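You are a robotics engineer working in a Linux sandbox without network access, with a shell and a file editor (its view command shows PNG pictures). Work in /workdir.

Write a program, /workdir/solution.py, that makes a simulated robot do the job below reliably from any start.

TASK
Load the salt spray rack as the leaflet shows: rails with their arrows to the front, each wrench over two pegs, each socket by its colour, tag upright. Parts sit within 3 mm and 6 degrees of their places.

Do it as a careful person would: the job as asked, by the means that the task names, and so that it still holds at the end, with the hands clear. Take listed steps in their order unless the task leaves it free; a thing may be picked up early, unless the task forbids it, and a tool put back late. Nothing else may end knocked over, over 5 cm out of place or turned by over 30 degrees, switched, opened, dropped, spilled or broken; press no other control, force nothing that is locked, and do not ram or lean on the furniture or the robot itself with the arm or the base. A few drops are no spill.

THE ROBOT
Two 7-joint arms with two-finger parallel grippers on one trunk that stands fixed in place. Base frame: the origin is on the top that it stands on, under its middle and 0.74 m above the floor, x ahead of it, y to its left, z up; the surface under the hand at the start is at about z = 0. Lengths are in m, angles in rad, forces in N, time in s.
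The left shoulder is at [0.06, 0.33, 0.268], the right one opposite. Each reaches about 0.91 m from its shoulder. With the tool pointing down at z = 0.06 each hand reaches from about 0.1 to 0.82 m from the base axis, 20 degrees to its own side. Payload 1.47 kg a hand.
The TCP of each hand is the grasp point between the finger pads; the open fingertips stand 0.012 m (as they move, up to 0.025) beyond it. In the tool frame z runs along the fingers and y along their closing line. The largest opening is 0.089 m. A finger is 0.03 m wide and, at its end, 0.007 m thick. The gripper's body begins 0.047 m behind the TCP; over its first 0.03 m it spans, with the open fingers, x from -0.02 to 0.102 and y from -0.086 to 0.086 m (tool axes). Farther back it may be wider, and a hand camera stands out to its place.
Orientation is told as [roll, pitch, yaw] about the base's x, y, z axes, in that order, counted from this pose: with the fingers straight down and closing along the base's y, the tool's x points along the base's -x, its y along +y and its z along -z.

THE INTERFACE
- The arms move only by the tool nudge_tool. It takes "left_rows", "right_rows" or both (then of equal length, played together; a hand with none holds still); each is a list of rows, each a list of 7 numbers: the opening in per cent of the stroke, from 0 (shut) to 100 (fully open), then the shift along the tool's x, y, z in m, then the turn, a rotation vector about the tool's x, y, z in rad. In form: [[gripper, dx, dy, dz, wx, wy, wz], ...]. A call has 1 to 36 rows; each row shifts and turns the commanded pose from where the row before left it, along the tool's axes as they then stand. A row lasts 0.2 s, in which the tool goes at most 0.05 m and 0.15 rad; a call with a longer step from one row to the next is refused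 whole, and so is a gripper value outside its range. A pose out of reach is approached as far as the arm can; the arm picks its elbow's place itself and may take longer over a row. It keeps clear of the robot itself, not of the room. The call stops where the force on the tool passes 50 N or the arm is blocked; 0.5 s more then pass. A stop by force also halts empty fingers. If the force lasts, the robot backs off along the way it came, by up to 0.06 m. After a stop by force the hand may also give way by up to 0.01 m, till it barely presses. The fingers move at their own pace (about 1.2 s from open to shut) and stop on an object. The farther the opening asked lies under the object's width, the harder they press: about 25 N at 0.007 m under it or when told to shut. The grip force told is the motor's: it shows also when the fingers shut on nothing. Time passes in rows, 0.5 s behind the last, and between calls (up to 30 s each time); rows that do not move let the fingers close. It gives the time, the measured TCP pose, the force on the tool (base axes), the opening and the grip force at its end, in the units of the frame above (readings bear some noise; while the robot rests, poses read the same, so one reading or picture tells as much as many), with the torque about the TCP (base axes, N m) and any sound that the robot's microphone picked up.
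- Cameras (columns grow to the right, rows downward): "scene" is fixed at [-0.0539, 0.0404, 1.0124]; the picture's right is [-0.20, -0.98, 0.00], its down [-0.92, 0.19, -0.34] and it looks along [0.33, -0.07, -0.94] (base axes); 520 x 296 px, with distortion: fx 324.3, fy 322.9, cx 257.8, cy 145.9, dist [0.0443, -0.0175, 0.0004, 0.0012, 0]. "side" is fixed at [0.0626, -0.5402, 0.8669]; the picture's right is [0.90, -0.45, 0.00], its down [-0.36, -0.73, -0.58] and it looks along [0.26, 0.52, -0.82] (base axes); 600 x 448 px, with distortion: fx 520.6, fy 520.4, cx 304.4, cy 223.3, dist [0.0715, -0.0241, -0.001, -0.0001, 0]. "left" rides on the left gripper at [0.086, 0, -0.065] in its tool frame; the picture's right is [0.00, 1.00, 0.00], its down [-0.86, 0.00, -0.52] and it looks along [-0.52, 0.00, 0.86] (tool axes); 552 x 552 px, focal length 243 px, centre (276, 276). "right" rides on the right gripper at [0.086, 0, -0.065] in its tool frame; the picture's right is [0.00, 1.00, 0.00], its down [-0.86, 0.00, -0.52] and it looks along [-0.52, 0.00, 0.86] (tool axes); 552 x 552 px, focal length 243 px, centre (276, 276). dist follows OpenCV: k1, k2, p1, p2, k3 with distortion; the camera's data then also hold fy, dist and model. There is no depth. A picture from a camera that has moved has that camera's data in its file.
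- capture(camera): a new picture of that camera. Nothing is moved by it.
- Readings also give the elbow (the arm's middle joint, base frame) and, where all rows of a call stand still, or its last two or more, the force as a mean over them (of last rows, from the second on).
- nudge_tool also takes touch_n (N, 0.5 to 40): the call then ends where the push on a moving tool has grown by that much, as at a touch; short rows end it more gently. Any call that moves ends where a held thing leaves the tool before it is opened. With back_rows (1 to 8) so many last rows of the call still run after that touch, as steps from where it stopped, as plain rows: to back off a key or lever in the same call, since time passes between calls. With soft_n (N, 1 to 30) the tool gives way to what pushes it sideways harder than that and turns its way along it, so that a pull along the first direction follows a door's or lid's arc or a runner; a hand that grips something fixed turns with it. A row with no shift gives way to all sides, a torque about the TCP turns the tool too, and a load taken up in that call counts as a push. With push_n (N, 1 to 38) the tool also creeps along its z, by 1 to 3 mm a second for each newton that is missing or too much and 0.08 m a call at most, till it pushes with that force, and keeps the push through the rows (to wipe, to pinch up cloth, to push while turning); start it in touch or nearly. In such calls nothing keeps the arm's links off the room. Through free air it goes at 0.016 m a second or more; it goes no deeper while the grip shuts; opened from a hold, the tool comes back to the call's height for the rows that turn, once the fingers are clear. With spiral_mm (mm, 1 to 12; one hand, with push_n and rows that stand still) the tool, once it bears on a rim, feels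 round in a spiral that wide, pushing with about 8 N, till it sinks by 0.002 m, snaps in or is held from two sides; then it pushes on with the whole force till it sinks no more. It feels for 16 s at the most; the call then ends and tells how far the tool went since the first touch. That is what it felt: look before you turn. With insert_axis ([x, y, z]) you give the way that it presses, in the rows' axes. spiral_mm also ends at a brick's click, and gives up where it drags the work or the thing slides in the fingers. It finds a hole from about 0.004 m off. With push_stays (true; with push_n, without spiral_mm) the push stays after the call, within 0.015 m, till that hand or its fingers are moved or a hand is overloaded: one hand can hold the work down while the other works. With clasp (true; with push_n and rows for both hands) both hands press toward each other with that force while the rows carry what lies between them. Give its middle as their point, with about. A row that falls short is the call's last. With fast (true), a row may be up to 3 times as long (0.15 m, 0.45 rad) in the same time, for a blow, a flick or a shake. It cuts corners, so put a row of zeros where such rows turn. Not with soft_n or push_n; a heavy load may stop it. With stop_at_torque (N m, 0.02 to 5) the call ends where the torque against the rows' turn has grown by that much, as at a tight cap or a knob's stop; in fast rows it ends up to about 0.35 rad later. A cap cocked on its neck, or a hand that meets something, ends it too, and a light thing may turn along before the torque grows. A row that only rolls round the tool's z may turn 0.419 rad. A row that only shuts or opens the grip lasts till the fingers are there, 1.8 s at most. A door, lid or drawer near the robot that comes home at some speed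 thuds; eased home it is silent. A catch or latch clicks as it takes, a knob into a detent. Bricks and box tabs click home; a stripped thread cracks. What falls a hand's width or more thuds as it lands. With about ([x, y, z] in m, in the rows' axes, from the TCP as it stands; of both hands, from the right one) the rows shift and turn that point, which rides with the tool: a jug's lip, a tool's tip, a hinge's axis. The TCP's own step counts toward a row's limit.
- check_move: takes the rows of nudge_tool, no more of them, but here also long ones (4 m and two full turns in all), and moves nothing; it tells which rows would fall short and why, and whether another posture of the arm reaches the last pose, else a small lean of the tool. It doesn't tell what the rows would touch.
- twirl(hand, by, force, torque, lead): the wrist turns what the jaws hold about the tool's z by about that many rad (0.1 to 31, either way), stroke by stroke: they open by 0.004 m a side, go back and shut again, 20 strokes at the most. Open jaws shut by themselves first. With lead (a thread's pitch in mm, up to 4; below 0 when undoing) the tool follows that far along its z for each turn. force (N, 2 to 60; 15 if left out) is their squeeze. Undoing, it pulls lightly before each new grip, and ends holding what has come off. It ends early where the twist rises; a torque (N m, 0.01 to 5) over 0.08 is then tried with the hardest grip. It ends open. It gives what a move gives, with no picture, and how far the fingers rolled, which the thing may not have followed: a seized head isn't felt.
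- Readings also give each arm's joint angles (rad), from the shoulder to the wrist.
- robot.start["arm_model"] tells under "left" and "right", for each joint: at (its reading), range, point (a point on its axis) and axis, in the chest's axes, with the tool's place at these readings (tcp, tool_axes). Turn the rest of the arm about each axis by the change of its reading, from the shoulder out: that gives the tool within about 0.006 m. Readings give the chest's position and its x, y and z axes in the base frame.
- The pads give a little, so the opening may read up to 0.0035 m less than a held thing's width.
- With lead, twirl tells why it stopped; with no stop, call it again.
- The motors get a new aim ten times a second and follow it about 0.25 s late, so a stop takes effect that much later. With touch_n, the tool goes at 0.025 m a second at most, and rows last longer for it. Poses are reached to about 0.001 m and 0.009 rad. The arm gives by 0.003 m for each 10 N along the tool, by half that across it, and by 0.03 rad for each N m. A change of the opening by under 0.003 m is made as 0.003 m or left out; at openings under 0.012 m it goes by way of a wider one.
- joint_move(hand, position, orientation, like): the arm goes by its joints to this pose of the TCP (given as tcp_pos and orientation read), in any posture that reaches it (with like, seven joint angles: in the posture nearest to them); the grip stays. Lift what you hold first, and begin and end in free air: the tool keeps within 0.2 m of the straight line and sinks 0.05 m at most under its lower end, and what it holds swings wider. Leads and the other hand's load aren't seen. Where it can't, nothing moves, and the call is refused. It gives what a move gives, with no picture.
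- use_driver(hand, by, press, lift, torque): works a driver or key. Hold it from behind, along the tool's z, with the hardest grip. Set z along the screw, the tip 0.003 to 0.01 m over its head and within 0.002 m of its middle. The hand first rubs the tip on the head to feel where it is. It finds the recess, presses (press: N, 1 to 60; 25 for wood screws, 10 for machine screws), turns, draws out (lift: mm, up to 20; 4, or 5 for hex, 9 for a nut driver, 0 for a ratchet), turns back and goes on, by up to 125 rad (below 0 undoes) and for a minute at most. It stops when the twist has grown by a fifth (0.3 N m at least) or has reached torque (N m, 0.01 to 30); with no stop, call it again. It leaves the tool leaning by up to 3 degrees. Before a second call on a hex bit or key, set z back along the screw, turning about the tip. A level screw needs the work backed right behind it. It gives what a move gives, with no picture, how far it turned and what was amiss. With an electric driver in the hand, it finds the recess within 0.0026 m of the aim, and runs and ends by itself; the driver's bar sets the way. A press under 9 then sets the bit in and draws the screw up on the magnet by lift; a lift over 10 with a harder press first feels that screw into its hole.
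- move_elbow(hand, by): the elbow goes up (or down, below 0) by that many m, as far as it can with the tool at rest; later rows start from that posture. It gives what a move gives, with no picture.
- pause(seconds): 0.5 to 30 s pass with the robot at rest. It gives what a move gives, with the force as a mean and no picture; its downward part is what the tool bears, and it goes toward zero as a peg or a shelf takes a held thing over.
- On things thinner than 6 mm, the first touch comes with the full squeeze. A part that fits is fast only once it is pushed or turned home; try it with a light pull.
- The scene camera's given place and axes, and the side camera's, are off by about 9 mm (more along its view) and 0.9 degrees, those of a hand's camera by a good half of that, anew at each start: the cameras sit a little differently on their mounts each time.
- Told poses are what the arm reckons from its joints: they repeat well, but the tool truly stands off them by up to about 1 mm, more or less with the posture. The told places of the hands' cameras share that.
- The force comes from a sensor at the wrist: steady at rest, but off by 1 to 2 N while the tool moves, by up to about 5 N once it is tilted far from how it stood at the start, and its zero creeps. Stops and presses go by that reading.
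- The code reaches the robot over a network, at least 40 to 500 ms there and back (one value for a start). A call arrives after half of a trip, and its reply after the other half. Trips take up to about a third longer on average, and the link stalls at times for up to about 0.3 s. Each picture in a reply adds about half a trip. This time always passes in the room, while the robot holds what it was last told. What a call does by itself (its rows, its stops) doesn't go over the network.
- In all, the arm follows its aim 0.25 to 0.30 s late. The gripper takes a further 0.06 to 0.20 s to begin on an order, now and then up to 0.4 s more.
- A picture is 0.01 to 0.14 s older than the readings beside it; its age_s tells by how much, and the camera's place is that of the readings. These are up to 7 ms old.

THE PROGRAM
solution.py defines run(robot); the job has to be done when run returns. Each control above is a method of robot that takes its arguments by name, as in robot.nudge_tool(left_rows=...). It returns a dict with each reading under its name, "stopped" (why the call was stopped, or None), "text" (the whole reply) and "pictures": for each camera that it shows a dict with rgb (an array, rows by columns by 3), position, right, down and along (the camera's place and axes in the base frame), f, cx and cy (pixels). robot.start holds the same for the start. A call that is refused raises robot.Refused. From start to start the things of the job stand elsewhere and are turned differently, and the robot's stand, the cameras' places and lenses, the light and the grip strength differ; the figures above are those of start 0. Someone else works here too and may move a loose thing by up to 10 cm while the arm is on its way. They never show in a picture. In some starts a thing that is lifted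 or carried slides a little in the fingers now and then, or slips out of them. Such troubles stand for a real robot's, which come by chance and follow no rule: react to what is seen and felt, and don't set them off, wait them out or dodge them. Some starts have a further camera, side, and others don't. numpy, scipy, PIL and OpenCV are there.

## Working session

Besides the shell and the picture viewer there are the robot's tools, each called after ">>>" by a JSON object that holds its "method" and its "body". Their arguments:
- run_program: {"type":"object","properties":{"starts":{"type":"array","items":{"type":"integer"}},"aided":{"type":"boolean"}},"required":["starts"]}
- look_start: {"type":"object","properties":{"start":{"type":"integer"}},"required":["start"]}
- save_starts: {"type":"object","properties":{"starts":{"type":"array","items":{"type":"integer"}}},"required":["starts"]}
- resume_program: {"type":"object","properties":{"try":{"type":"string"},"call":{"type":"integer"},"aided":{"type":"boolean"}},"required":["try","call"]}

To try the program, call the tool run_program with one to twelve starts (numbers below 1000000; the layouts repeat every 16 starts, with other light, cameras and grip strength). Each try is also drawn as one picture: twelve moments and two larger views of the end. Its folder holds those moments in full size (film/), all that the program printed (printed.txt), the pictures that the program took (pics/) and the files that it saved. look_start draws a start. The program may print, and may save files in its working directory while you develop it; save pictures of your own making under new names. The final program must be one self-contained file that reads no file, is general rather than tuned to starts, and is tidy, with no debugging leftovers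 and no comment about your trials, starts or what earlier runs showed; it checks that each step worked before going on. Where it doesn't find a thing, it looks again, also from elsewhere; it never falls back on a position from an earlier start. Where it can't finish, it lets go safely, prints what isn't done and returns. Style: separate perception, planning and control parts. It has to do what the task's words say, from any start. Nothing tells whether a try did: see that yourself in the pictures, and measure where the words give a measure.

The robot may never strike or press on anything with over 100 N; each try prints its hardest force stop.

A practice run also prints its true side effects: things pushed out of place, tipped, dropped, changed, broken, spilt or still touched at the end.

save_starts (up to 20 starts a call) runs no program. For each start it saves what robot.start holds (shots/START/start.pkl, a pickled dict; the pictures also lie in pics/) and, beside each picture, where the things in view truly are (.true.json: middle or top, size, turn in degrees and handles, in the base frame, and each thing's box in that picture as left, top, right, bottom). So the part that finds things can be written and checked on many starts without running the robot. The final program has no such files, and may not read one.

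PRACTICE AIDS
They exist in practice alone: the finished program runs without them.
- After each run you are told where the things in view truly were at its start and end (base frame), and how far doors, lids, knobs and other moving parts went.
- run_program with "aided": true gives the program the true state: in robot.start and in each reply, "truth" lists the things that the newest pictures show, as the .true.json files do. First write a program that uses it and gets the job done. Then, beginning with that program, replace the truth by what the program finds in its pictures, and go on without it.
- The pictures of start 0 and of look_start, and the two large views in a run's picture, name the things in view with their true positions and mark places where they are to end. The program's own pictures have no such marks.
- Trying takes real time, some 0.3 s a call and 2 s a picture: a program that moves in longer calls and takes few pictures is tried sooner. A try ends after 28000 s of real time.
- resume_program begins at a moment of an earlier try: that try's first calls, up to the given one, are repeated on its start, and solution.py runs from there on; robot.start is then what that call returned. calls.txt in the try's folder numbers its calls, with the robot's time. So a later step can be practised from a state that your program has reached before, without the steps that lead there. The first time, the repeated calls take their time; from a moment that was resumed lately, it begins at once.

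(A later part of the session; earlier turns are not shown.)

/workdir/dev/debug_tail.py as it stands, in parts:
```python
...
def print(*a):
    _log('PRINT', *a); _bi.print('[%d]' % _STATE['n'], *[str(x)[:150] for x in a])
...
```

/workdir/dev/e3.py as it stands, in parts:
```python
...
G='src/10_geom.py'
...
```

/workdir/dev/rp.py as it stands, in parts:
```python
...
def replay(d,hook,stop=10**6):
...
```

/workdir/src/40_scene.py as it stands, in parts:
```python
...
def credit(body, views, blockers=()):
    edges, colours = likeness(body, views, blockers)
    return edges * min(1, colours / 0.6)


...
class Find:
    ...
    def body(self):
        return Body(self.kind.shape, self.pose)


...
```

```bash
cd /workdir; cat src/70_job.py; cat dev/debug_tail.py dev/inject.py dev/inject2.py
```

```text
# ======================================================================================
# Control 2: the job
# ======================================================================================

# Where each hand waits (x, y, z, twist), and from where it surveys the table (x, y, yaw in degrees).
PARKS = {'left': (0.30, 0.54, 0.35, -2.2), 'right': (0.32, -0.52, 0.36, 2.2)}
SURVEYS = {'left': ((0.36, -0.12, 15), (0.42, 0.16, 45), (0.38, 0.32, 90), (0.32, 0.40, 180), (0.28, 0.08, 180),
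                    (0.13, 0.08, 150)),
           'right': ((0.38, -0.36, -80), (0.32, -0.28, 180))}
SHIFTS = ((0, 0), (0.03, -0.03), (0, 0.04))             # of the survey, if it has to be done again
TRIES = 14


class Job:
    def __init__(self, robot):
        self.arms = [Arm(robot, 'left'), Arm(robot, 'right')]
        self.arm = self.arms[0]         # the one at work; the other one is parked
        self.scene = Scene()
        self.hold = None                # the part in its hand
        self.sought = set()             # the other parts that a step has already searched for
        self.chance = np.random.default_rng(0)

    # ---- getting about

    def travel(self, tool):
        arm, hold = self.arm, self.hold
        planner = Planner(self.scene, hold and hold.part)
        arm.follow(planner.route(arm.reach, arm.aim, tool, max(arm.gap, arm.opening), hold and hold.pose))

    def park(self):
        *position, twist = PARKS[self.arm.side]
        self.travel(self.arm.reach.tool(position, self.arm.reach.polar(position)[1], twist))

    def use(self, arm):
        if arm is not self.arm:
            self.park()
            self.arm = arm

    def straighten(self):
        reach = self.arm.reach
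        azimuth, twist, _ = reach.posture(self.arm.tool)
        azimuth, twist = reach.sign * np.clip(reach.sign * azimuth, -0.9, 0.3), np.clip(twist, -2, 2)
        position = reach.point(0.36, azimuth, 0.35)
        self.travel(reach.tool(position, azimuth, twist))
        self.arm.straighten(position, twist)

    # ---- looking

    def look_at(self, spot, heights, twists):
        views, planner = [], Planner(self.scene)
        for height, twist in zip(heights, twists):
            if (tool := planner.vantage(self.arm.reach, spot, height, twist)) is not None:
                self.travel(tool)
                views.append(self.arm.look())
        return views

    def survey(self, arm, shift=(0, 0)):
        self.use(arm)
        arm.opening, views = STROKE, []
        for x, y, yaw in SURVEYS[arm.side]:
            self.travel(tool_pose((x + shift[0], y + shift[1], 0.31), yaw * DEG))
            views.append(arm.look())
        return views

    def begin(self):
        """Raises both hands, calibrates their cameras on the rack and finds all things."""
        left, right = self.arms
        for arm in (right, left):
            radius, azimuth = arm.reach.polar(arm.tool[:3, 3])
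            arm.follow([pose(arm.reach.point(min(radius, 0.42), azimuth, 0.36), arm.tool)])
        right.straighten(np.array(PARKS['right'][:3]), PARKS['right'][3])
        left.straighten(np.array([0.36, 0.1, 0.36]), -2.2)
        scene = self.scene
        for shift in SHIFTS:
            views = self.survey(left, shift)
            scene.find_rack(views)
            if scene.rack.lost:
                continue
            views += self.look_at(scene.rack.middle, (0.15, 0.19, 0.15), (1.75, 0, -1.9))
            views += self.survey(right, shift)
            views += self.look_at(scene.rack.middle, (0.15, 0.19, 0.15), (-1.9, 0, 1.75))
            calibrate([scene.rack], views, (12, 8, 5, 3, 2, 2))
            if all(credit(scene.rack, [view]) > FOUND for view in views if view.shows(scene.rack.skin).mean() > 0.5):
                scene.search([thing for thing in scene.furniture if thing.lost], views)
                if not any(thing.lost for thing in scene.furniture) or shift is SHIFTS[-1]:
                    return scene.search(scene.parts, views)
        raise Trouble('the rack was not found')

    def find(self, thing):
        """Searches for a lost thing: around its last place first, and then all over the table."""
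        def search(views, area):
            scene.review(views)
            scene.search([other for other in (scene.rack, *scene.parts) if other.lost], views, area, fallen=True)

        scene, shift = self.scene, self.chance.uniform(-0.025, 0.025, 3)
        if thing.pose[2, 3] > -1:
            spot = thing.middle
            if self.arm.reach.polar(spot)[0] > 0.62:
                self.use(min(self.arms, key=lambda arm: arm.reach.polar(spot)[0]))
            self.arm.opening = STROKE
            twist = np.copysign(1.9 if self.arm.reach.polar(spot)[0] > 0.24 else 0.8, self.arm.reach.posture(self.arm.tool)[1])
            if views := self.look_at(spot + shift, (0.18, 0.18, 0.18), (twist, 0, -twist)):
                search(views, around(spot, 0.22))
        if thing.lost:
            arms = sorted(self.arms, key=lambda arm: arm is not self.arm)
            search([view for arm in arms for view in self.survey(arm, shift)], TABLE)
        if thing.lost:
            raise Trouble(f'the {thing.kind.name} was not found')

    # ---- one part

    def plan(self, step, parts):
        hands = [(arm.reach, arm.tool, 0.4 * (arm is not self.arm)) for arm in self.arms]
        if move := next_move(self.scene, step, parts, hands):
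            return move
        for part in parts:
            part.lost = True
        raise Trouble(f'no way was found to take the {step.name} to its place')

    def feasible(self, move, planner):
        """Asks the robot whether its arm can go the whole way. If not, the pose in question is barred."""
        arm, grasp = self.arm, move.grasp
        pick, place = raised(move.pick, HOVER), raised(move.place, HOVER)
        for second_go in (False, True):
            if second_go or (arm.askew and distance(arm.tool, pick) > 0.02):
                self.straighten()
            there = [*planner.route(arm.reach, arm.aim, pick, grasp.gap), move.pick, move.pick]
            onward = [*planner.route(arm.reach, pick, place, grasp.width, inverse(grasp.tool)), move.place]
            if arm.can_follow(there + onward):
                return True
        arm.reach.barred.append(move.place if arm.can_follow(there) else move.pick)
        return False

    def approach(self, step):
        """Brings a hand over the part to be moved next, and gives the move as planned on a look from there."""
        scene, seen = self.scene, None
        for _ in range(10):
            parts = [part for part in scene.of_kind(step.kind) if part not in scene.rack.mates]
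            for thing in (scene.rack, *parts, *(part for part in scene.parts if (step, part) not in self.sought)):
                if thing.lost:
                    self.sought.add((step, thing))
                    self.find(thing)
                    return None
            move = self.plan(step, [seen] if seen in parts else parts)
            hover = raised(move.pick, HOVER)
            if move.part is seen and distance(self.arm.tool, hover) < 0.012 and angle_of(inverse(hover) @ self.arm.tool) < 0.3:
                return move
            self.use(next(arm for arm in self.arms if arm.reach is move.reach))
            seen = None
            if self.feasible(move, Planner(scene, move.part)):
                self.arm.opening = move.grasp.gap
                self.travel(hover)
                view, seen = self.arm.look(), move.part
                scene.check(seen, [view])
                if not seen.lost:
                    seen.read_features([view], scene.others(seen))
                scene.review([view])
        raise Trouble(f'the {step.name} could not be approached')

    def pick(self, move):
        """Comes down on the part with a last look, takes it and lifts it."""
        arm, part, scene = self.arm, move.part, self.scene
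        if abs(arm.opening - move.grasp.gap) > MM:
            arm.open_to(move.grasp.gap)
        expected = move.pick
        arm.follow([raised(expected, HOVER * 0.9), raised(expected, 0.03)], 0.005, touch_n=6)
        scene.check(part, [arm.look()])
        if part.lost or distance(move.pick, expected) > 5 * MM:
            raise Trouble(f'the {part.kind.name} is no longer where it was')
        pick = pose(move.pick[:3, 3], expected)
        arm.reach.barred.append(pick)   # until it has worked
        arm.follow([raised(pick, 0.027), raised(pick, 5 * MM)], 0.005, touch_n=6)
        grazing = lowest(pick, finger_boxes(move.grasp.width)) < 2 * MM
        if arm.try_path([raised(pick, -4 * MM * grazing)], 0.0015, touch_n=4):
            arm.rise(0.5 * MM, 0.002)
        arm.open_to(0)
        if arm.holds and -4 * MM < arm.gap - move.grasp.width < 2.5 * MM:
            view, closing = arm.look(), arm.tool[:3, 1]
            centred = shifted(part.pose, closing * (closing @ (arm.tool[:3, 3] - pick[:3, 3])))
            score, place = part.match(centred, [view], part.slack / 4, (3, 2), scene.others(part))
            if score > GONE:
                part.mates, part.leads, part.pose = [], [], place
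                arm.reach.barred.pop()
                self.hold = Hold(part, view)
                arm.rise(0.02, 0.007)
                return arm.rise(HOVER - 0.02, 0.025)
        arm.open_to(min(max(move.grasp.gap, arm.gap + 8 * MM), STROKE))
        part.lost = True
        raise Trouble(f'the fingers did not close on the {part.kind.name}')

    def drag(self, move):
        """Presses the shut fingertips on the part and draws it along."""
        arm, move.part.lost = self.arm, True
        arm.follow([raised(move.pick, HOVER * 0.9), raised(move.pick, 5 * MM)], 0.005, touch_n=6)
        arm.try_path([raised(move.pick, -8 * MM)], 0.0015, touch_n=4)
        arm.try_path([shifted(arm.aim, (*(move.goal - move.part.pose)[:2, 3], -MM))], 0.004, touch_n=15)
        arm.rise(HOVER, 0.015)

    def line_up(self, move, step, height):
        """Brings the held part to that height over its goal, as the hand's camera sees the two."""
        arm, hold, scene = self.arm, self.hold, self.scene
        turned = inverse(scene.goal(step)) @ move.goal
        for _ in range(4):
            view = arm.look()
            if not hold.update(view):
                raise Trouble(f'the {hold.part.kind.name} is not as it was in the hand')
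            if move.final:
                scene.check_rack(view)
                if scene.rack.lost:
                    raise Trouble('the rack is no longer where it was')
                move.goal = scene.goal(step) @ turned
            ready = raised(hold.tool_for(move.goal), height)
            if distance(arm.tool, ready) < 3 * MM and angle_of(inverse(ready) @ arm.tool) < 2 * DEG:
                return
            arm.follow([raised(ready, max(0, arm.aim[2, 3] - ready[2, 3])), ready], 0.005, touch_n=6)

    def lower(self, tool, height):
        """Lowers the held part from that height until it bears, and gives how far over the pose that was."""
        self.arm.try_path([raised(tool, height), raised(tool, -4 * MM)], 0.0015, touch_n=4)
        return self.arm.tool[2, 3] - tool[2, 3]

    def put(self, move, step):
        """Sets the held part on its goal, and tells whether it went all the way down."""
        arm, hold = self.arm, self.hold
        depth = step.depth if move.final else 0
        self.travel(raised(hold.tool_for(move.goal), HOVER))
        for _ in range(3):
            self.line_up(move, step, depth + 7 * MM)
            seat = hold.tool_for(move.goal)
            if self.lower(seat, depth + 5 * MM) > 2.5 * MM and move.final:
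                arm.try_path([pose((*arm.aim[:2, 3], seat[2, 3]), seat)], 0.001, touch_n=7)
                if arm.tool[2, 3] - seat[2, 3] > depth - 3 * MM:
                    arm.feel_down()
            left = arm.tool[2, 3] - seat[2, 3]
            if left < depth - 3 * MM or not move.final:
                return left < 2.5 * MM
            arm.rise(depth + 7 * MM - left, 0.004)
        raise Trouble(f'the {step.name} did not go onto its place')

    def let_go(self, gap):
        """Opens the hand and lifts it off the part, which counts as lost until it is seen again."""
        arm, part = self.arm, self.hold.part
        part.pose, part.lost, self.hold = arm.tool @ self.hold.pose, True, None
        arm.open_to(gap)
        arm.rise(0.03, 0.008)
        arm.opening = STROKE
        arm.rise(HOVER - 0.03, 0.025)

    def confirm(self, move):
        """Looks whether the part has stayed where it was put."""
        arm, part, scene = self.arm, move.part, self.scene
        view = arm.look()
        part.pose, part.slack = move.goal, RESTING
        if move.final:
            scene.rack.mates.append(part)
            scene.check_rack(view)
        scene.check(part, [view], SEATED if move.final else RESTING)
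        if part.kind is RAIL and not part.lost:
            part.read_features([view], scene.others(part))

    def do(self, step):
        move = self.approach(step)
        if move and not move.grasp.width:
            self.drag(move)
        elif move:
            self.pick(move)
            down = self.put(move, step)
            self.let_go(move.grasp.gap)
            if down:
                self.confirm(move)

    def recover(self):
        """Puts a part that the hand still holds back where it came from, and lifts the hand clear."""
        arm, hold = self.arm, self.hold
        if hold:
            with suppress(Trouble):
                if arm.holds:
                    arm.rise(0.03, 0.007)
                    self.travel(raised(hold.tool_for(hold.part.home), HOVER))
                    arm.follow([raised(hold.tool_for(hold.part.home), 0.02)], 0.005, touch_n=6)
            with suppress(Trouble):
                if arm.holds:
                    self.lower(raised(arm.aim, -arm.aim[2, 3]), arm.aim[2, 3])
            with suppress(Trouble):
                self.let_go(hold.gap + 9 * MM)
        arm.try_path([raised(arm.aim, max(0.01, 0.14 - arm.aim[2, 3]))], 0.015)

    def inspect(self):
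        """Looks the loaded rack over from three sides."""
        scene = self.scene
        views = self.look_at(scene.rack.middle, (0.2, 0.2, 0.2), (1.9, 0, -1.9))
        scene.check(scene.rack, views)
        for part in scene.parts:
            scene.check_seat(part, views)
        for rail in scene.of_kind(RAIL):
            if not rail.lost:
                rail.read_features(views, scene.others(rail))

    def load(self):
        tries, inspected = dict.fromkeys(STEPS, 0), False
        while (steps := self.scene.steps_left()) or not inspected:
            try:
                if steps:
                    step, inspected = steps[0], False
                    tries[step] += 1
                    if tries[step] > TRIES:
                        return
                    self.do(step)
                else:
                    inspected = True
                    self.inspect()
            except Trouble as trouble:
                print(f'Trying again: {trouble}.')
                self.recover()


def run(robot):
    job = Job(robot)
    try:
        job.begin()
        job.load()
        job.park()
    except (Trouble, robot.Refused) as trouble:
        print(f'Stopped: {trouble}.')
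        job.recover()
    steps = job.scene.steps_left()
    print('Not done: ' + ', '.join(step.name for step in steps) if steps else 'The rack is loaded.')


# ---------------- DEBUG TAIL ----------------
import pickle as _pickle, time as _time, traceback as _tb, builtins as _bi
np.set_printoptions(precision=2, suppress=True, linewidth=200)
_LOG = []; _REC = []; _STATE = {'t': 0.0, 'truth': {}, 'n': 0}
def _log(*a):
    line = '[%d %.1f] ' % (_STATE['n'], _STATE['t']) + ' '.join(str(x) for x in a); _LOG.append(line)
    if _STATE.get('echo'): _bi.print(line)
def print(*a):
    _log('PRINT', *a); _bi.print('[%d]' % _STATE['n'], *[str(x)[:150] for x in a])
def _v6(T): return np.r_[T[:3, 3] / MM, rotvec(T) / DEG].round(2)
def _d6(a, b, c=(0, 0, 0)): return np.r_[(apply(b, c) - apply(a, c)) / MM, rotvec(b[:3, :3] @ a[:3, :3].T) / DEG].round(2)
class _Robot:
    def __init__(s, r): s.r, s.start, s.Refused = r, r.start, r.Refused; _REC.append(('start', {}, s.strip(r.start)))
    def strip(s, rep):
        rep = dict(rep); rep['pictures'] = {k: {a: b for a, b in v.items() if a != 'rgb'} for k, v in (rep.get('pictures') or {}).items()}; return rep
    def __getattr__(s, name):
        def call(**kw):
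            _STATE['n'] += 1
            try: rep = getattr(s.r, name)(**kw)
            except s.Refused as e:
                _log('REFUSED', name, e); _REC.append((name, kw, str(e))); raise
            _REC.append((name, kw, s.strip(rep))); _STATE['t'] = rep.get('time_s', _STATE['t'])
            if rep.get('stopped') and 'as was asked' not in rep['stopped']: _log('STOPPED', name, rep['stopped'], [(k, rep[k]) for k in rep if 'wrist_' in k and (k.split('_')[0] + '_rows') in kw])
            if name == 'check_move' and 'fall short' in rep['text']: _log('CHECK', rep['text'][:400])
            return rep
        return call
def _wrap(cls, name, after=None, before=None):
    f = getattr(cls, name)
    def g(*a, **k):
        b = before(*a, **k) if before else None
        r = f(*a, **k)
        if after: after(r, b, *a, **k)
        return r
    setattr(cls, name, g)
_wrap(Thing, 'match', lambda r, b, s, place, views, slack, reaches, bl, axes=None: len(views) == 1 and _STATE.get('quiet') != 1 and _log('   match', s.kind.name, '%.2f' % r[0], len(reaches), _d6(place, r[1], s.shape.middle) if axes is None else ('tool', _d6(inverse(axes) @ place, inverse(axes) @ r[1], s.shape.middle))))
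def _q(v):
    _STATE['quiet'] = v
_wrap(Scene, 'search', lambda r, b, s, things, *a, **k: (_q(0), _log('search', [(t.kind.name, 'LOST' if t.lost else ((t.middle / MM).round().astype(int).tolist(), t.pose[:3, 2].round(2).tolist(), 'F' if t.slack is FALLEN else 'R', round(credit(t, a[0], s.others(t, *t.mates)), 2))) for t in things])), lambda *a, **k: _q(1))
_wrap(Job, 'plan', lambda m, b, s, step, parts: _log('plan', m.part.kind.name, m.reach.sign, 'final' if m.final else 'RELAY' if m.grasp.width else 'DRAG', 'w%.0f' % (m.grasp.width / MM), 'cost %.2f gap %.0f' % (m.cost, m.grasp.gap / MM), 'lean %.0f/%.0f' % tuple(angle_between(x[:3, 2], -Z) / DEG for x in (m.pick, m.place)), 'tw %.1f/%.1f' % tuple(m.reach.posture(x)[1] for x in (m.pick, m.place)), m.pick[:3, 3].round(3).tolist()))
_wrap(Hold, '__init__', lambda r, b, s, part, view: _log('picked', part.kind.name, 'gap %.1f' % (s.gap / MM), _v6(s.pose)))
_wrap(Hold, 'update', lambda r, b, s, v: _log('   hold', r, _d6(b, s.pose, s.shape.middle), '%.2f' % (lambda m: m.support() / m.weight.sum())(Match(Body(s.shape, v.tool @ s.pose), v, 2))), lambda s, v: s.pose)
_wrap(Arm, 'feel_down', lambda r, b, s: _log('   feel', _d6(b, s.tool)), lambda s: s.tool)
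_wrap(Job, 'lower', lambda r, b, s, *a: _log('   lower left %.1f' % (r / MM)))
_wrap(Arm, 'try_path', lambda r, b, s, path, stride=0.045, **g: (stride < 0.0016 or r or distance(s.tool, path[-1]) > 0.003) and _log('   path', s.side, 'STOP' if r else '', 'err', _d6(path[-1], s.tool), 'gap %.1f' % (s.gap / MM)))
_wrap(Arm, 'straighten', lambda r, b, s, *a: _log('straighten', s.side, b, s.joints), lambda s, *a: s.joints)
def _off(s, part):
    return min((_d6(pose(), inverse(s.scene.rack.pose @ st.place) @ part.pose, part.shape.middle) for st in STEPS if st.kind is part.kind), key=lambda d: np.linalg.norm(d[:3]))
_wrap(Job, 'confirm', lambda r, b, s, m: _log('let go', m.part.kind.name, 'LOST' if m.part.lost else _off(s, m.part)))
_wrap(Job, 'inspect', lambda r, b, s: [_log('inspect', p.kind.name, 'LOST' if p.lost else _off(s, p)) for p in s.scene.parts])
_wrap(Job, 'begin', lambda r, b, s: _log('begin', [_v6(a.camera.correction) for a in s.arms], _v6(s.scene.rack.pose)))
_CASES = []; _J = []
_wrap(Job, '__init__', lambda r, b, s, robot: _J.append(s))
_wrap(Arm, 'look', lambda v, b, s: (setattr(v, 'n', _STATE['n']), setattr(v, 'side', s.side)))
def _case(s, things, views, area=TABLE, fallen=False):
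    T = [s.rack, s.tag_holder] + s.furniture + s.parts
    return dict(n=_STATE['n'], poses=[t.pose for t in T], homes=[t.home for t in T], lost=[t.lost for t in T], mates=[[T.index(m) for m in t.mates] for t in T], area=area,
        views=[(v.n, v.side, v.tool, float(v.gap)) for v in views], cams={a.side: (a.camera.correction, list(a.camera.tints)) for a in _J[0].arms}, tools=[a.tool for a in _J[0].arms])
_wrap(Scene, 'search', lambda r, C, s, *a, **k: k.get('fallen') and _CASES.append(dict(C, after=[(t.pose, t.lost, t.slack is FALLEN) for t in [s.rack, s.tag_holder] + s.furniture + s.parts])), _case)
_run = run
def run(robot):
    t0 = _time.process_time()
    try: _run(_Robot(robot))
    except Exception:
        _log(_tb.format_exc()); _bi.print(_tb.format_exc()[-700:])
    finally:
        _log('cpu %.0f' % (_time.process_time() - t0))
        if not _STATE.get('replay'):
            open('log.txt', 'w').write('\n'.join(_LOG) + '\n'); _pickle.dump(_REC, open('rec.pkl', 'wb')); _pickle.dump(_CASES, open('cases.pkl', 'wb'))

# ---------------- INJECTED DROPS (test only) ----------------
_ODDS = {'rail': 0.5, 'wrench': 0.4, 'socket': 0.5, 'tag': 1, 'tube': 1, 'funnel': 1}
_ROUTE = 0.25
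_put = Job.put
def _put_or_drop(s, move, step):
    if not hasattr(s, 'rng'): s.rng = np.random.default_rng(int(abs(s.scene.rack.pose[0, 3]) * 1e9) % 100000); s.seen = set()
    rng, arm = s.rng, s.arm
    if step in s.seen or (s.seen.add(step) or rng.random() > _ODDS[step.kind.name.split()[-1]]): return _put(s, move, step)
    if rng.random() < _ROUTE:
        path = Planner(s.scene, s.hold.part).route(arm.reach, arm.aim, raised(s.hold.tool_for(move.goal), HOVER), arm.gap, s.hold.pose)
        arm.follow(path[:rng.integers(1, len(path))]); how = 'route'
    else:
        h = rng.uniform(-0.05, 0.03); arm.follow([raised(arm.aim, h)], 0.02); how = 'lift %.0f' % (h / MM + 80)
    v = np.r_[rng.normal(0, 0.004, 2), 0.006]; w = rng.normal(0, 0.03, 3); a = arm.aim
    _log('DROP', step.name, how, (arm.tool[:3, 3] / MM).round())
    arm.opening = arm.gap + 7 * MM
    arm.nudge([pose(a[:3, 3] + k * v, turn(k * w) @ a[:3, :3]) for k in (1, 2, 3, 3, 3)])
    arm.open_to(0)
    raise Trouble('DROPPED ' + step.name)
Job.put = _put_or_drop
def _load(self):
    tries, inspected = dict.fromkeys(STEPS, 0), False
    while (steps := [s for s in self.scene.steps_left() if tries[s] < 9 and not (s.kind is FUNNEL and tries[STEPS[-2]] >= 9)]) or not inspected:
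        try:
            if steps:
                step, inspected = steps[0], False
                tries[step] += 1
                self.do(step)
            else:
                inspected = True
                self.inspect()
        except Trouble as trouble:
            (_log if 'DROPPED' in str(trouble) else print)(f'{trouble}'[:70])
            self.recover()
Job.load = _load

# ---------------- INJECTED DROPS (test only) ----------------
_ODDS = {'rail': 1, 'wrench': 1, 'socket': 1, 'tag': 1, 'tube': 1, 'funnel': 1}
_SKIP = ('wrench', 'left rail', 'gold', 'blue')
_ROUTE = 0.1
_put = Job.put
def _put_or_drop(s, move, step):
    if not hasattr(s, 'rng'): s.rng = np.random.default_rng(int(abs(s.scene.rack.pose[0, 3]) * 1e9) % 100000); s.seen = set()
    rng, arm = s.rng, s.arm
    if step in s.seen or (s.seen.add(step) or rng.random() > _ODDS[step.kind.name.split()[-1]]): return _put(s, move, step)
    if rng.random() < _ROUTE:
        path = Planner(s.scene, s.hold.part).route(arm.reach, arm.aim, raised(s.hold.tool_for(move.goal), HOVER), arm.gap, s.hold.pose)
        arm.follow(path[:rng.integers(1, len(path))]); how = 'route'
    else:
        h = rng.uniform(-0.05, 0.03); arm.follow([raised(arm.aim, h)], 0.02); how = 'lift %.0f' % (h / MM + 80)
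    v = np.r_[rng.normal(0, 0.004, 2), 0.006]; w = rng.normal(0, 0.03, 3); a = arm.aim
    _log('DROP', step.name, how, (arm.tool[:3, 3] / MM).round())
    arm.opening = arm.gap + 7 * MM
    arm.nudge([pose(a[:3, 3] + k * v, turn(k * w) @ a[:3, :3]) for k in (1, 2, 3, 3, 3)])
    arm.open_to(0)
    raise Trouble('DROPPED ' + step.name)
Job.put = _put_or_drop
def _load(self):
    tries, inspected = dict.fromkeys(STEPS, 0), False
    while (steps := [s for s in self.scene.steps_left() if tries[s] < 9 and not any(w in s.name for w in _SKIP) and not (s.kind is FUNNEL and tries[STEPS[-2]] >= 9)]) or not inspected:
        try:
            if steps:
                step, inspected = steps[0], False
                tries[step] += 1
                self.do(step)
            else:
                inspected = True
                if not _SKIP: self.inspect()
        except Trouble as trouble:
            (_log if 'DROPPED' in str(trouble) else print)(f'{trouble}'[:70])
            self.recover()
Job.load = _load
```

```bash
cd /workdir; cat dev/lib.py dev/ed.py dev/t4.py dev/p2.py dev/cv.py dev/story.sh dev/cases.py; ls dev/cases | tr '\n' ' '
```

```text
import sys,pickle,glob,time,os; sys.path.insert(0,'/workdir/dev')
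for _f in sorted(glob.glob('/workdir/src/*.py')): exec(compile(open(_f).read(),_f,'exec'))
from mont import mont
np.set_printoptions(precision=3,suppress=True,linewidth=170)
SURVEYS=sorted(glob.glob('/workdir/runs/01[01]_*/V.pkl'),key=lambda f:int(f.split('start')[1].split('/')[0])%16)
def truth_of(V):
    T={}
    for p in V:
        for t in p['truth'] or []: T[(t['name'],tuple(t['centre']))]=t
    return list(T.values())
def true_pose(t):
    z=0
    if 'wrench' in t['name'] and 'ring' in t['name']: z=0.0165
    if t['name']=='batch tag': z=0.006
    return flat_pose(*t['centre'][:2],z,t['yaw']*DEG)
def load(f):
    V=pickle.load(open(f,'rb')); cams={'left':Camera(),'right':Camera()}
    views=[View(p,cams[p['side']],p['tool'],p['gap']) for p in V]
    for v,p in zip(views,V): v.rgb=p['rgb']; v.tag=p['tag']; v.side=p['side']
    return views,cams,truth_of(V)
def overlay(view,bodies,z=2,box=None,blockers=None,mask=False):
    im=np.clip(view.rgb if hasattr(view,'rgb') else view.image,0,255).astype('u1').copy()
    if mask: im[view.free==0]=im[view.free==0]//2+(0,0,100)
    im=cv2.resize(im,None,fx=z,fy=z,interpolation=cv2.INTER_CUBIC); U=[]
    for b in bodies:
        m=Match(b,view,2,[o for o in (blockers if blockers is not None else bodies) if o is not b])
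        if not m.size: continue
        uv=(view.project(m.points)+.5)*z-.5; U.append(uv)
        s=(m.strength*np.exp(-0.5*(m.offsets/0.9)**2)).max(1)
        for u,g in zip(uv,s): cv2.circle(im,(int(u[0]*16),int(u[1]*16)),12,(0,255,0) if g>0.4 else (255,0,255),-1,cv2.LINE_AA,4)
    if box=='auto' and U:
        U=np.vstack(U); a=np.maximum(U.min(0)-25,0).astype(int); b=(U.max(0)+25).astype(int); return im[a[1]:b[1],a[0]:b[0]]
    if box is not None and box!='auto': return im[box[1]*z:box[3]*z,box[0]*z:box[2]*z]
    return im
def v6(T): return np.r_[T[:3,3]/MM,rotvec(T)/DEG].round(2)
def loadcal(f):
    views,cams,T=load(f); c,b=pickle.load(open('/workdir/dev/cal.pkl','rb'))[f]
    for k in cams: cams[k].correction=c[k]
    for v in views: v.mask_hand()
    return views,cams,T,b
def load_run(d):
    """records of a debug run, with rgb attached to the captures"""
    d=d if d.startswith('/') else '/workdir/runs/'+d
    R=pickle.load(open(d+'/rec.pkl','rb')); files=sorted((f for f in glob.glob(d+'/pics/*.png') if not os.path.basename(f).startswith('000')),key=lambda f:int(os.path.basename(f).split('_')[0]))
    caps=[r for r in R if r[0]=='capture']
    for r,f in zip(caps,files):
        p=r[2]['pictures'][r[1]['camera']]; p['file']=f
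    return R
def rgb_of(R,n):
    p=R[n][2]['pictures'][R[n][1]['camera']]
    if 'rgb' not in p: p['rgb']=cv2.imread(p['file'])[...,::-1].copy()
    return p['rgb']
def crops(R,ns,out,box=(150,170,400,420),s=2,cols=2):
    mont([rgb_of(R,n)[box[1]:box[3],box[0]:box[2]] for n in ns],out,cols,s,ns)
_RUNS={}
def load_case(name):
    C=pickle.load(open('/workdir/dev/cases/%s.pkl'%name,'rb'))
    if C['run'] not in _RUNS: _RUNS[C['run']]=load_run(C['run'])
    R=_RUNS[C['run']]; S=Scene(); T=[S.rack,S.tag_holder]+S.furniture+S.parts
    for t,p,l,m in zip(T,C['poses'],C['lost'],C['mates']): t.pose,t.lost,t.mates=p,l,[T[k] for k in m]
    cams={k:Camera(c,list(t)) for k,(c,t) in C['cams'].items()}; views=[]
    for n,side,tool,gap in C['views']:
        rgb=rgb_of(R,n); v=View(R[n][2]['pictures'][side],cams[side],tool,float(gap)); v.rgb=rgb; v.n=n; views.append(v)
    return S,views,C['area']
def case_scene(name,after=False):
    """scene of a case with homes; after=True: as the run's search left it"""
    C=pickle.load(open('/workdir/dev/cases/%s.pkl'%name,'rb')); S=Scene(); T=[S.rack,S.tag_holder]+S.furniture+S.parts
    for t,p,l,m,h in zip(T,C['poses'],C['lost'],C['mates'],C.get('homes',C['poses'])): t.pose,t.lost,t.mates,t.home=p,l,[T[k] for k in m],h
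    was=[t for t in T if t.lost]
    if after:
        for t,(p,l,f) in zip(T,C['after']):
            if t.lost and not l: t.fallen=True
            t.pose,t.lost,t.slack=p,l,FALLEN if f else RESTING
    return S,C,was
def load_case(name,after=False):
    S,C,was=case_scene(name,after)
    if C['run'] not in _RUNS: _RUNS.clear(); _RUNS[C['run']]=load_run(C['run'])
    R=_RUNS[C['run']]; S.was=was
    cams={k:Camera(c,list(t)) for k,(c,t) in C['cams'].items()}; views=[]
    for n,side,tool,gap in C['views']:
        rgb=rgb_of(R,n); v=View(R[n][2]['pictures'][side],cams[side],tool,float(gap)); v.rgb=rgb; v.n=n; views.append(v)
    return S,views,C['area']
def case_names(pat='0*'):
    return sorted((os.path.basename(f)[:-4] for f in glob.glob('/workdir/dev/cases/%s.pkl'%pat)),key=lambda s:(s.rsplit('_',1)[0],int(s.rsplit('_',1)[1])))
def sub(p,a,b,n=1):
    p='/workdir/'+p; s=open(p).read(); assert s.count(a)>=1,(p,a); open(p,'w').write(s.replace(a,b) if n==0 else s.replace(a,b,n))
def span(p,a,b,new):
    p='/workdir/'+p; s=open(p).read(); i=s.index(a); j=s.index(b,i+1) if b else len(s); open(p,'w').write(s[:i]+new+s[j:])
from lib import *
names=[n if n[0]=='0' else '016_start'+n for n in sys.argv[1:]] or case_names()
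for name in names:
    S,views,area=load_case(name); A=case_scene(name,True)[0] if name[:3]>'015' else None
    lost=[p for p in (S.rack,*S.parts) if p.lost]; t=time.time(); S.search(lost,views,area,True); t=time.time()-t
    for p in lost:
        old=A and (A.rack,*A.parts)[(S.rack,*S.parts).index(p)]
        same='' if old is None else 'same' if (old.lost and p.lost) or (not old.lost and not p.lost and np.linalg.norm(old.middle-p.middle)<0.004 and angle_between(old.pose[:3,2],p.pose[:3,2])<0.3) else 'DIFF(was %s)'%('lost' if old.lost else (old.middle/MM).round())
        if p.lost: print(name[4:],p.kind.name,'LOST',same); continue
        print(name[4:],'%.0fs'%t,p.kind.name,(p.middle/MM).round(),p.pose[:3,2].round(2),'F' if p.slack is FALLEN else 'R','%.2f'%credit(p,views,S.others(p,*p.mates)),same,flush=True)
"""p2.py [cases]: plan for each part that a case's search found"""
from lib import *
names=[n if n[0]=='0' else '016_start'+n for n in sys.argv[1:]] or case_names('01[6-9]*')
for name in names:
    S,C,was=case_scene(name,True); left=S.steps_left()
    hands=[(Reach(s),t,0) for s,t in zip(('left','right'),C['tools'])]
    for p in was:
        if p.lost or p in S.rack.mates or p not in S.parts: continue
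        step=next((s for s in left if s.kind is p.kind),None); t=time.time()
        m=Planner(S,p).plan(S.goal(step),hands)
        if m is None and (m:=Planner(S,p).drag(hands)): print('drag',(m.goal-p.pose)[:2,3]/MM)
        print(name[4:],p.kind.name,(p.middle/MM).round().astype(int),'z',p.pose[:3,2].round(1),'%.0fs'%(time.time()-t),'NONE' if m is None else '%s %d %.1f w%.0f lean %.0f/%.0f'%('final' if m.final else 'RELAY',m.reach.sign,m.cost,m.grasp.width/MM,*(angle_between(x[:3,2],-Z)/DEG for x in (m.pick,m.place))),flush=True)
"""cv.py case... : first views of the cases around the found part"""
from lib import *
ims=[]
for n in sys.argv[1:]:
    name=n if n[0]=='0' else '016_start'+n
    S,views,area=load_case(name,True); ps=[p for p in S.was if not p.lost and p in S.parts]; p=ps[-1]
    vs=sorted(views,key=lambda v:np.linalg.norm(v.project(p.middle)-276))[:2]
    for v in vs:
        c=np.clip(v.project(p.middle),90,462).astype(int); ims.append(overlay(v,[p],2,(c[0]-80,c[1]-70,c[0]+80,c[1]+70),S.others(p)))
mont(ims,'/workdir/v/a.png',4,1)
#!/bin/bash
# story.sh run [from to] : the drops and what came of them
grep -hE "DROP |search|PRINT|let go|plan |picked|Trace|Error" /workdir/runs/$1/log.txt | sed -E 's/^\[([0-9]+) [0-9.]+\]/\1/; s/np.float64//g; s/ +/ /g; s/, /,/g; s/ tw .*//; s/(picked [a-z ]+ gap [0-9.]+).*/\1/; s/search //; s/[()'"'"']//g; s/-0\.0([],])/0\1/g; s/0\.0([],])/0\1/g; s/ gap [0-9]+ lean/ L/; s/ cost//; s/(let go [a-z ]+)\[.*/\1OK/' | awk -v a=${2:-0} -v b=${3:-99999} '
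$1<a||$1>b{next}
/ plan /{p=$0; sub(/^[0-9]+ plan [a-z ]+/,"",p); next}
/picked/{printf "%s | %s\n",$0,p; next}
/PRINT/{print substr($0,1,70) " | " p; next}
{print substr($0,1,150)}'
"""cases.py run... : replays and dumps the first fallen search after each drop (and every search that left the part lost)"""
from rp import *
def dump(d):
    if os.path.exists('/workdir/runs/%s/cases.pkl'%d):
        for C in pickle.load(open('/workdir/runs/%s/cases.pkl'%d,'rb')): pickle.dump(dict(C,run=d),open('/workdir/dev/cases/%s_%d.pkl'%(d,C['n']),'wb'))
        return
    d,_,stop=d.partition(':')
    def hook(G):
        J=[]; init=G['Job'].__init__
        def i2(s,r): init(s,r); J.append(s)
        G['Job'].__init__=i2; look=G['Arm'].look
        def l2(s): v=look(s); v.n=G['Rob'].n; v.side=s.side; return v
        G['Arm'].look=l2; f=G['Scene'].search
        def search(s,things,views,area=G['TABLE'],fallen=False):
            T=[s.rack,s.tag_holder]+s.furniture+s.parts; n=G['Rob'].n
            C=dict(run=d,n=n,poses=[t.pose for t in T],homes=[t.home for t in T],lost=[t.lost for t in T],mates=[[T.index(m) for m in t.mates] for t in T],area=area,
              views=[(v.n,v.side,v.tool,float(v.gap)) for v in views],cams={a.side:(a.camera.correction,list(a.camera.tints)) for a in J[0].arms},tools=[a.tool for a in J[0].arms])
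            f(s,things,views,area,fallen)
            C['after']=[(t.pose,t.lost,t.slack is G['FALLEN']) for t in T]
            if fallen: pickle.dump(C,open('/workdir/dev/cases/%s_%d.pkl'%(d,n),'wb'))
        G['Scene'].search=search
    replay(d,hook,int(stop or 10**6))
for d in sys.argv[1:]: dump(d)
012_start0_162.pkl 012_start0_375.pkl 012_start0_69.pkl 012_start1_207.pkl 012_start1_224.pkl 012_start1_233.pkl 012_start21_252.pkl 012_start21_315.pkl 012_start21_352.pkl 012_start21_384.pkl 012_start3_118.pkl 016_start36_106.pkl 016_start36_173.pkl 016_start36_203.pkl 016_start36_248.pkl 016_start36_265.pkl 016_start36_272.pkl 016_start36_289.pkl 016_start36_296.pkl 016_start36_313.pkl 016_start36_320.pkl 016_start36_337.pkl 016_start36_344.pkl 016_start36_361.pkl 016_start36_368.pkl 016_start36_385.pkl 016_start36_392.pkl 016_start36_409.pkl 016_start36_473.pkl 016_start36_524.pkl 016_start36_569.pkl 016_start36_57.pkl 016_start36_579.pkl 016_start36_589.pkl 016_start36_601.pkl 016_start36_613.pkl 016_start36_639.pkl 016_start36_703.pkl 016_start36_736.pkl 016_start36_743.pkl 016_start36_760.pkl 016_start40_164.pkl 016_start40_212.pkl 016_start40_256.pkl 016_start40_273.pkl 016_start40_281.pkl 016_start40_288.pkl 016_start40_305.pkl 016_start40_313.pkl 016_start40_325.pkl 016_start40_393.pkl 016_start40_400.pkl 016_start40_407.pkl 016_start40_414.pkl 016_start40_421.pkl 016_start40_445.pkl 016_start40_498.pkl 016_start40_578.pkl 016_start40_592.pkl 016_start40_605.pkl 016_start40_99.pkl 016_start41_109.pkl 016_start41_220.pkl 016_start41_264.pkl 016_start41_331.pkl 016_start41_376.pkl 016_start41_405.pkl 016_start41_412.pkl 016_start41_419.pkl 016_start41_445.pkl 016_start41_45.pkl 016_start41_496.pkl 016_start41_518.pkl 016_start41_535.pkl 016_start41_543.pkl 016_start41_707.pkl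 016_start42_102.pkl 016_start42_1021.pkl 016_start42_1073.pkl 016_start42_109.pkl 016_start42_116.pkl 016_start42_123.pkl 016_start42_130.pkl 016_start42_176.pkl 016_start42_311.pkl 016_start42_318.pkl 016_start42_325.pkl 016_start42_332.pkl 016_start42_396.pkl 016_start42_405.pkl 016_start42_458.pkl 016_start42_502.pkl 016_start42_533.pkl 016_start42_565.pkl 016_start42_58.pkl 016_start42_662.pkl 016_start42_689.pkl 016_start42_787.pkl 016_start42_859.pkl 016_start42_967.pkl 016_start45_104.pkl 016_start45_149.pkl 016_start45_193.pkl 016_start45_257.pkl 016_start45_301.pkl 016_start45_335.pkl 016_start45_403.pkl 016_start45_447.pkl 016_start45_492.pkl 016_start45_541.pkl 016_start45_57.pkl 016_start45_632.pkl 016_start45_666.pkl 018_start54_103.pkl 018_start54_139.pkl 018_start54_170.pkl 018_start54_193.pkl 018_start54_60.pkl 018_start55_106.pkl 018_start55_153.pkl 018_start55_206.pkl 018_start55_232.pkl 018_start55_257.pkl 018_start55_310.pkl 018_start55_356.pkl 018_start55_373.pkl 018_start55_380.pkl 018_start55_397.pkl 018_start55_60.pkl 018_start58_125.pkl 018_start58_161.pkl 018_start58_209.pkl 018_start58_234.pkl 018_start58_254.pkl 018_start58_278.pkl 018_start58_324.pkl 018_start58_58.pkl 018_start58_79.pkl carry_012_start0.pkl carry_012_start1.pkl carry_012_start21.pkl carry_012_start3.pkl st_015_start44_226.pkl st_015_start44_228.pkl st_015_start44_232.pkl st_015_start44_236.pkl st_015_start44_238.pkl st_015_start44_259.pkl st_015_start44_38.pkl st_015_start44_41.pkl st_015_start44_43.pkl st_015_start44_45.pkl st_015_start44_49.pkl 
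```

```bash
cd /workdir; ls runs/018_start54; cat dev/rp.py dev/sc.py dev/pl.py; grep -n "tube" runs/018_start54/log.txt | head -60
```

```text
calls.txt
film
film.png
log.txt
pics
printed.txt
rec.pkl
solution.py
"""generic replay: replay(d, hook, stop) ; hook(G) patches the run's own solution"""
import sys,pickle,os,numpy as np,cv2,glob
sys.path.insert(0,'/workdir/dev')
from lib import load_run,rgb_of
class Done(BaseException): pass
def replay(d,hook,stop=10**6):
    R=load_run(d); G={'__name__':'sol'}; exec(compile(open('/workdir/runs/%s/solution.py'%d).read(),'sol','exec'),G)
    class Rob:
        class Refused(Exception): pass
        start=R[0][2]; n=0
        def __getattr__(s,name):
            def call(**kw):
                Rob.n+=1
                if Rob.n>stop or Rob.n>=len(R): raise Done
                assert R[Rob.n][0]==name,(Rob.n,name,R[Rob.n][0])
                if name=='capture': rgb_of(R,Rob.n)
                if isinstance(R[Rob.n][2],str): raise Rob.Refused(R[Rob.n][2])
                return R[Rob.n][2]
            return call
    G['_STATE']['replay']=1; G['Rob']=Rob; G['R']=R; hook(G)
    try: G['run'](Rob())
    except Done: pass
    return G
from lib import *
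NAME={'rail':'peg rail','tag':'batch tag','tube':'collector tube','funnel':'fog funnel','instrument stand':'air pipe'}
def tname(k): return NAME.get(k.name) or k.name.replace(' wrench',' ring wrench').replace(' socket',' test socket')
out={}
for i in map(int,sys.argv[1:]):
    f=SURVEYS[i]; views,cams,T,bp=loadcal(f); t=time.time()
    S=Scene(); S.rack.pose=bp; S.rack.lost=False
    S.search(S.furniture,views); t1=time.time(); S.search(S.parts,views)
    s=''
    for th in S.furniture+S.parts:
        if th.lost: s+=' | LOST '+th.kind.name; continue
        c=th.middle; d=min([np.linalg.norm(c[:2]-t_['centre'][:2]) for t_ in T if t_['name']==tname(th.kind)]+[np.nan])
        s+=' | %s %.1f %.2f'%(th.kind.name[:2]+th.kind.name.split()[-1][:1],d*1000,credit(th,views,S.others(th)))
    print(i,'%.0f+%.0fs'%(t1-t,time.time()-t1),s,flush=True)
    pickle.dump([th.pose for th in [S.rack,S.tag_holder]+S.furniture+S.parts],open('scene%d.pkl'%i,'wb'))
from lib import *
def scene_of(i):
    S=Scene()
    for th,p in zip([S.rack,S.tag_holder]+S.furniture+S.parts,pickle.load(open('/workdir/dev/scene%d.pkl'%i,'rb'))): th.pose=p; th.lost=False
    return S
if __name__=='__main__':
  for i in map(int,sys.argv[1:]):
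    S=scene_of(i); R=[Reach('left'),Reach('right')]; now=[tool_pose((.3,.52,.33),np.pi/2),tool_pose((.32,-.52,.36),-np.pi/2)]; act=1; out=[]; t=time.time()
    while left:=S.steps_left():
        step=left[0]; hands=[(R[k],now[k],1.0*(k!=act)) for k in (0,1)]
        ms=[(m,P) for p in S.of_kind(step.kind) if p not in S.rack.mates for P in [Planner(S,p)] if (m:=P.plan(S.goal(step),hands))]
        if not ms: out.append('NO PLAN '+step.name); break
        m,P=min(ms,key=lambda e:e[0].cost); act=R.index(m.reach)
        r1=P.route(m.reach,now[act],raised(m.pick,HOVER),m.grasp.gap); r2=P.route(m.reach,raised(m.pick,HOVER),raised(m.place,HOVER),m.grasp.width,inverse(m.grasp.tool))
        mr=min(room(P.cloud,x,hand_boxes(m.grasp.gap)) for x in r1+r2); st=max(m.reach.strain(x) for x in r1+r2)
        out.append('%s%s %s c%.1f l%.0f g%.0f r%.0f/%.0f tw%.1f/%.1f h%.2f/%.2f %.0f %.1f'%(step.name[:2]+step.name.split()[-1][0],'' if m.final else ' RELAY','LR'[act],m.cost,angle_between(m.pick[:3,2],-Z)/DEG,(m.grasp.gap-m.grasp.width)/MM,
           *[room(P.cloud,x,hand_boxes(m.grasp.gap))/MM for x in (m.pick,m.place)],m.reach.posture(m.pick)[1],m.reach.posture(m.place)[1],max(x[2,3] for x in r1[2:]),max(x[2,3] for x in r2),mr/MM,st)) 
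        if not(m.cost>3 or mr<0.02 or st>2.5 or angle_between(m.pick[:3,2],-Z)>.1 or not m.final): out.pop()
        now[act]=raised(m.place,HOVER); m.part.mates=[]; m.part.pose=m.goal
    print(i,'%.0fs'%(time.time()-t),'\n    '.join(out),flush=True)
4:[33 75.0] search [('rail', ([407, 246, 18], [0.0, -0.01, 1.0], 'R', np.float64(0.79))), ('rail', ([483, 187, 18], [-0.0, -0.01, 1.0], 'R', np.float64(0.77))), ('blue wrench', ([382, -243, 17], [-0.0, -0.01, 1.0], 'R', np.float64(0.71))), ('gold wrench', ([373, -323, 16], [-0.0, -0.01, 1.0], 'R', np.float64(0.71))), ('black wrench', ([387, -203, 16], [-0.01, -0.05, 1.0], 'R', np.float64(0.67))), ('silver wrench', ([378, -283, 16], [0.0, 0.0, 1.0], 'R', np.float64(0.63))), ('silver socket', ([215, 203, 19], [0.0, -0.0, 1.0], 'R', np.float64(0.67))), ('black socket', ([245, 90, 19], [0.01, -0.01, 1.0], 'R', np.float64(0.72))), ('gold socket', ([282, 201, 19], [0.0, -0.01, 1.0], 'R', np.float64(0.77))), ('blue socket', ([286, 257, 19], [0.0, -0.01, 1.0], 'R', np.float64(0.77))), ('tag', ([520, 262, 29], [-0.01, -0.0, 1.0], 'R', np.float64(0.51))), ('tube', ([113, 17, 38], [0.01, 0.01, 1.0], 'R', np.float64(0.57))), ('funnel', ([435, 335, 23], [0.0, 0.01, 1.0], 'R', np.float64(0.8)))]
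221:[251 693.5]    match tube 0.41 3 [ 0.11 -0.53 -0.27  0.33  0.05 -0.65]
222:[251 693.5]    match tube 0.41 5 [ 0.09 -0.53 -0.29  0.33  0.05 -0.61]
265:[312 815.7] plan tube 1 final w30 cost 0.49 gap 43 lean 0/0 tw 1.1/0.2 [0.113, 0.016, 0.071]
266:[315 823.0]    match tube 0.38 3 [ 0.11  0.45 -0.09  0.15 -0.04 -0.28]
267:[315 823.0]    match tube 0.38 5 [ 0.11  0.45 -0.09  0.15 -0.04 -0.28]
268:[315 823.0] plan tube 1 final w30 cost 0.19 gap 43 lean 0/0 tw 1.1/0.2 [0.113, 0.016, 0.071]
269:[317 827.2]    match tube 0.26 3 [ 0.03 -0.14 -0.2   0.11 -0.02 -0.2 ]
270:[317 827.2]    match tube 0.26 5 [ 0.03 -0.14 -0.19  0.11 -0.02 -0.2 ]
271:[317 827.2] PRINT the tube is no longer where it was
272:[324 843.7] search [('tube', ([113, 17, 37], [-0.0, -0.0, 1.0], 'R', np.float64(0.91)))]
273:[324 843.7] plan tube 1 final w30 cost 0.50 gap 43 lean 0/0 tw -1.0/-1.2 [0.113, 0.017, 0.07]
274:[327 853.2]    match tube 0.83 3 [ 0.21  0.23  0.13  0.19 -0.17 -0.03]
275:[327 853.2]    match tube 0.83 3 [-0.01 -0.01  0.1   0.06 -0.06 -0.02]
276:[327 853.2]    match tube 0.78 3 [-0.05 -0.04  0.2   0.09 -0.06  0.01]
277:[327 853.2] plan tube 1 final w30 cost 0.27 gap 43 lean 0/0 tw -1.0/-0.9 [0.113, 0.017, 0.071]
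278:[329 857.5]    match tube 0.63 3 [-0.    0.02 -0.05 -0.11 -0.08 -0.27]
280:[333 864.4]    match tube 0.33 2 [ 0.03  0.46  0.03 -0.03 -0.04 -0.09]
281:[333 864.4] picked tube gap 28.8 [  -0.32    0.28   70.84   69.32 -166.01   -0.13]
282:[336 870.2] DROP tube lift 93 [113.  17. 164.]
283:[338 873.8] DROPPED tube
284:[348 895.6] search [('tube', ([103, 20, 38], [0.0, -0.0, 1.0], 'R', np.float64(0.91)))]
285:[348 895.6] plan tube 1 final w30 cost 0.42 gap 43 lean 0/0 tw 1.2/0.2 [0.103, 0.02, 0.071]
286:[351 904.9]    match tube 0.37 3 [-0.18  0.03  0.11  0.09  0.16 -0.02]
287:[351 904.9]    match tube 0.37 5 [-0.18  0.03  0.11  0.09  0.16 -0.02]
288:[351 904.9]    match tube 0.37 3 [ 0.02 -0.    0.09  0.02  0.05 -0.  ]
289:[351 904.9]    match tube 0.22 3 [ 0.09 -0.03  0.22  0.02  0.12  0.05]
290:[351 904.9] plan tube 1 final w30 cost 0.22 gap 43 lean 0/0 tw 1.2/0.2 [0.103, 0.02, 0.071]
291:[353 909.2]    match tube 0.17 3 [ 0.28 -0.13 -0.05  0.02  0.05 -0.  ]
292:[353 909.2]    match tube 0.16 5 [ 0.28 -0.13 -0.06  0.03  0.04 -0.01]
293:[353 909.2] PRINT the tube is no longer where it was
294:[360 925.8] search [('tube', ([103, 20, 37], [0.0, -0.0, 1.0], 'R', np.float64(0.81)))]
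295:[360 925.8] plan tube 1 final w30 cost 0.53 gap 43 lean 0/0 tw -1.7/-1.2 [0.104, 0.02, 0.071]
300:[365 939.3] plan tube 1 final w30 cost 0.43 gap 43 lean 0/0 tw -1.4/-1.2 [0.104, 0.02, 0.071]
305:[370 943.7] plan tube 1 final w30 cost 0.47 gap 43 lean 0/0 tw -1.2/-1.2 [0.104, 0.02, 0.071]
306:[373 949.0]    match tube 0.50 3 [-0.27 -0.16  0.23 -0.13  0.03  0.04]
307:[373 949.0]    match tube 0.50 5 [-0.27 -0.16  0.22 -0.13  0.04  0.04]
308:[373 949.0]    match tube 0.50 3 [-0.13 -0.1   0.16 -0.09  0.06  0.03]
309:[373 949.0]    match tube 0.36 3 [-0.18 -0.15  0.23 -0.1   0.04  0.03]
312:[373 949.0] plan tube 1 final w30 cost 0.36 gap 43 lean 0/0 tw -1.2/-1.2 [0.103, 0.019, 0.071]
313:[375 953.4]    match tube 0.12 3 [ 0.3   0.03  0.02  0.07 -0.1   0.02]
314:[375 953.4]    match tube 0.12 5 [ 0.3   0.03  0.02  0.07 -0.1   0.02]
315:[375 953.4] PRINT the tube is no longer where it was
316:[382 970.2] search [('tube', ([103, 20, 38], [0.0, -0.0, 1.0], 'R', np.float64(0.89)))]
317:[382 970.2] plan tube 1 final w30 cost 0.42 gap 43 lean 0/0 tw 2.0/1.2 [0.104, 0.02, 0.071]
319:[387 992.9]    match tube 0.42 3 [-0.21 -0.16  0.04 -0.13  0.21  0.13]
320:[387 992.9]    match tube 0.41 5 [-0.19 -0.14  0.05 -0.1   0.19  0.09]
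321:[387 992.9]    match tube 0.41 3 [-0.03 -0.02  0.04 -0.06  0.08  0.06]
322:[387 992.9]    match tube 0.27 3 [ 0.01 -0.02  0.18 -0.13  0.13  0.13]
323:[387 992.9] plan tube 1 final w30 cost 0.38 gap 43 lean 0/0 tw 2.0/0.2 [0.103, 0.02, 0.071]
324:[389 997.2]    match tube 0.26 3 [ 0.26  0.02 -0.12 -0.11  0.11  0.12]
325:[389 997.2]    match tube 0.26 5 [ 0.26  0.02 -0.12 -0.11  0.11  0.12]
326:[389 997.2] PRINT the tube is no longer where it was
327:[391 1005.0] PRINT Not done: left rail, blue wrench, gold wrench, black wrench, silver wrench, silver socket, gold socket, blue socket, tube, funnel
```

```bash
cd /workdir/dev; cat > q.py <<'E'
from rp import *
def hook(G):
    f=G['likeness']
    def l(body,views,blockers=()):
        r=f(body,views,blockers)
        if len(views)==1 and body.shape is G['TUBE'].shape and G['_STATE'].get('quiet')!=1: print(G['Rob'].n,np.round(r,2))
        return r
    G['likeness']=l
replay('018_start54',hook,391)
E
OMP_NUM_THREADS=1 timeout 570 python3 q.py 2>&1 | awk '!s[$0]++' | tail -50
```

```text
85 [0.72 0.52]
[93] the part has slipped out of the left hand
103 [0.76 0.48]
107 [0.47 0.72]
111 [0.62 0.62]
117 [0.63 0.6 ]
139 [0.71 0.48]
[183] the part has slipped out of the left hand
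251 [0.52 0.33]
251 [0.76 0.32]
315 [0.88 0.26]
317 [0.79 0.19]
[317] the tube is no longer where it was
327 [0.83 0.79]
327 [0.83 0.78]
327 [0.78 0.89]
329 [0.63 0.6 ]
333 [0.6  0.33]
351 [0.88 0.25]
351 [0.86 0.16]
353 [0.74 0.14]
353 [0.74 0.13]
[353] the tube is no longer where it was
373 [0.7  0.42]
373 [0.7  0.43]
373 [0.6  0.36]
375 [0.49 0.15]
[375] the tube is no longer where it was
387 [0.84 0.3 ]
387 [0.84 0.29]
387 [0.82 0.2 ]
389 [0.79 0.2 ]
[389] the tube is no longer where it was
[391] Not done: left rail, blue wrench, gold wrench, black wrench, silver wrench, silver socket, gold socket, blue socket, tube, funnel
```

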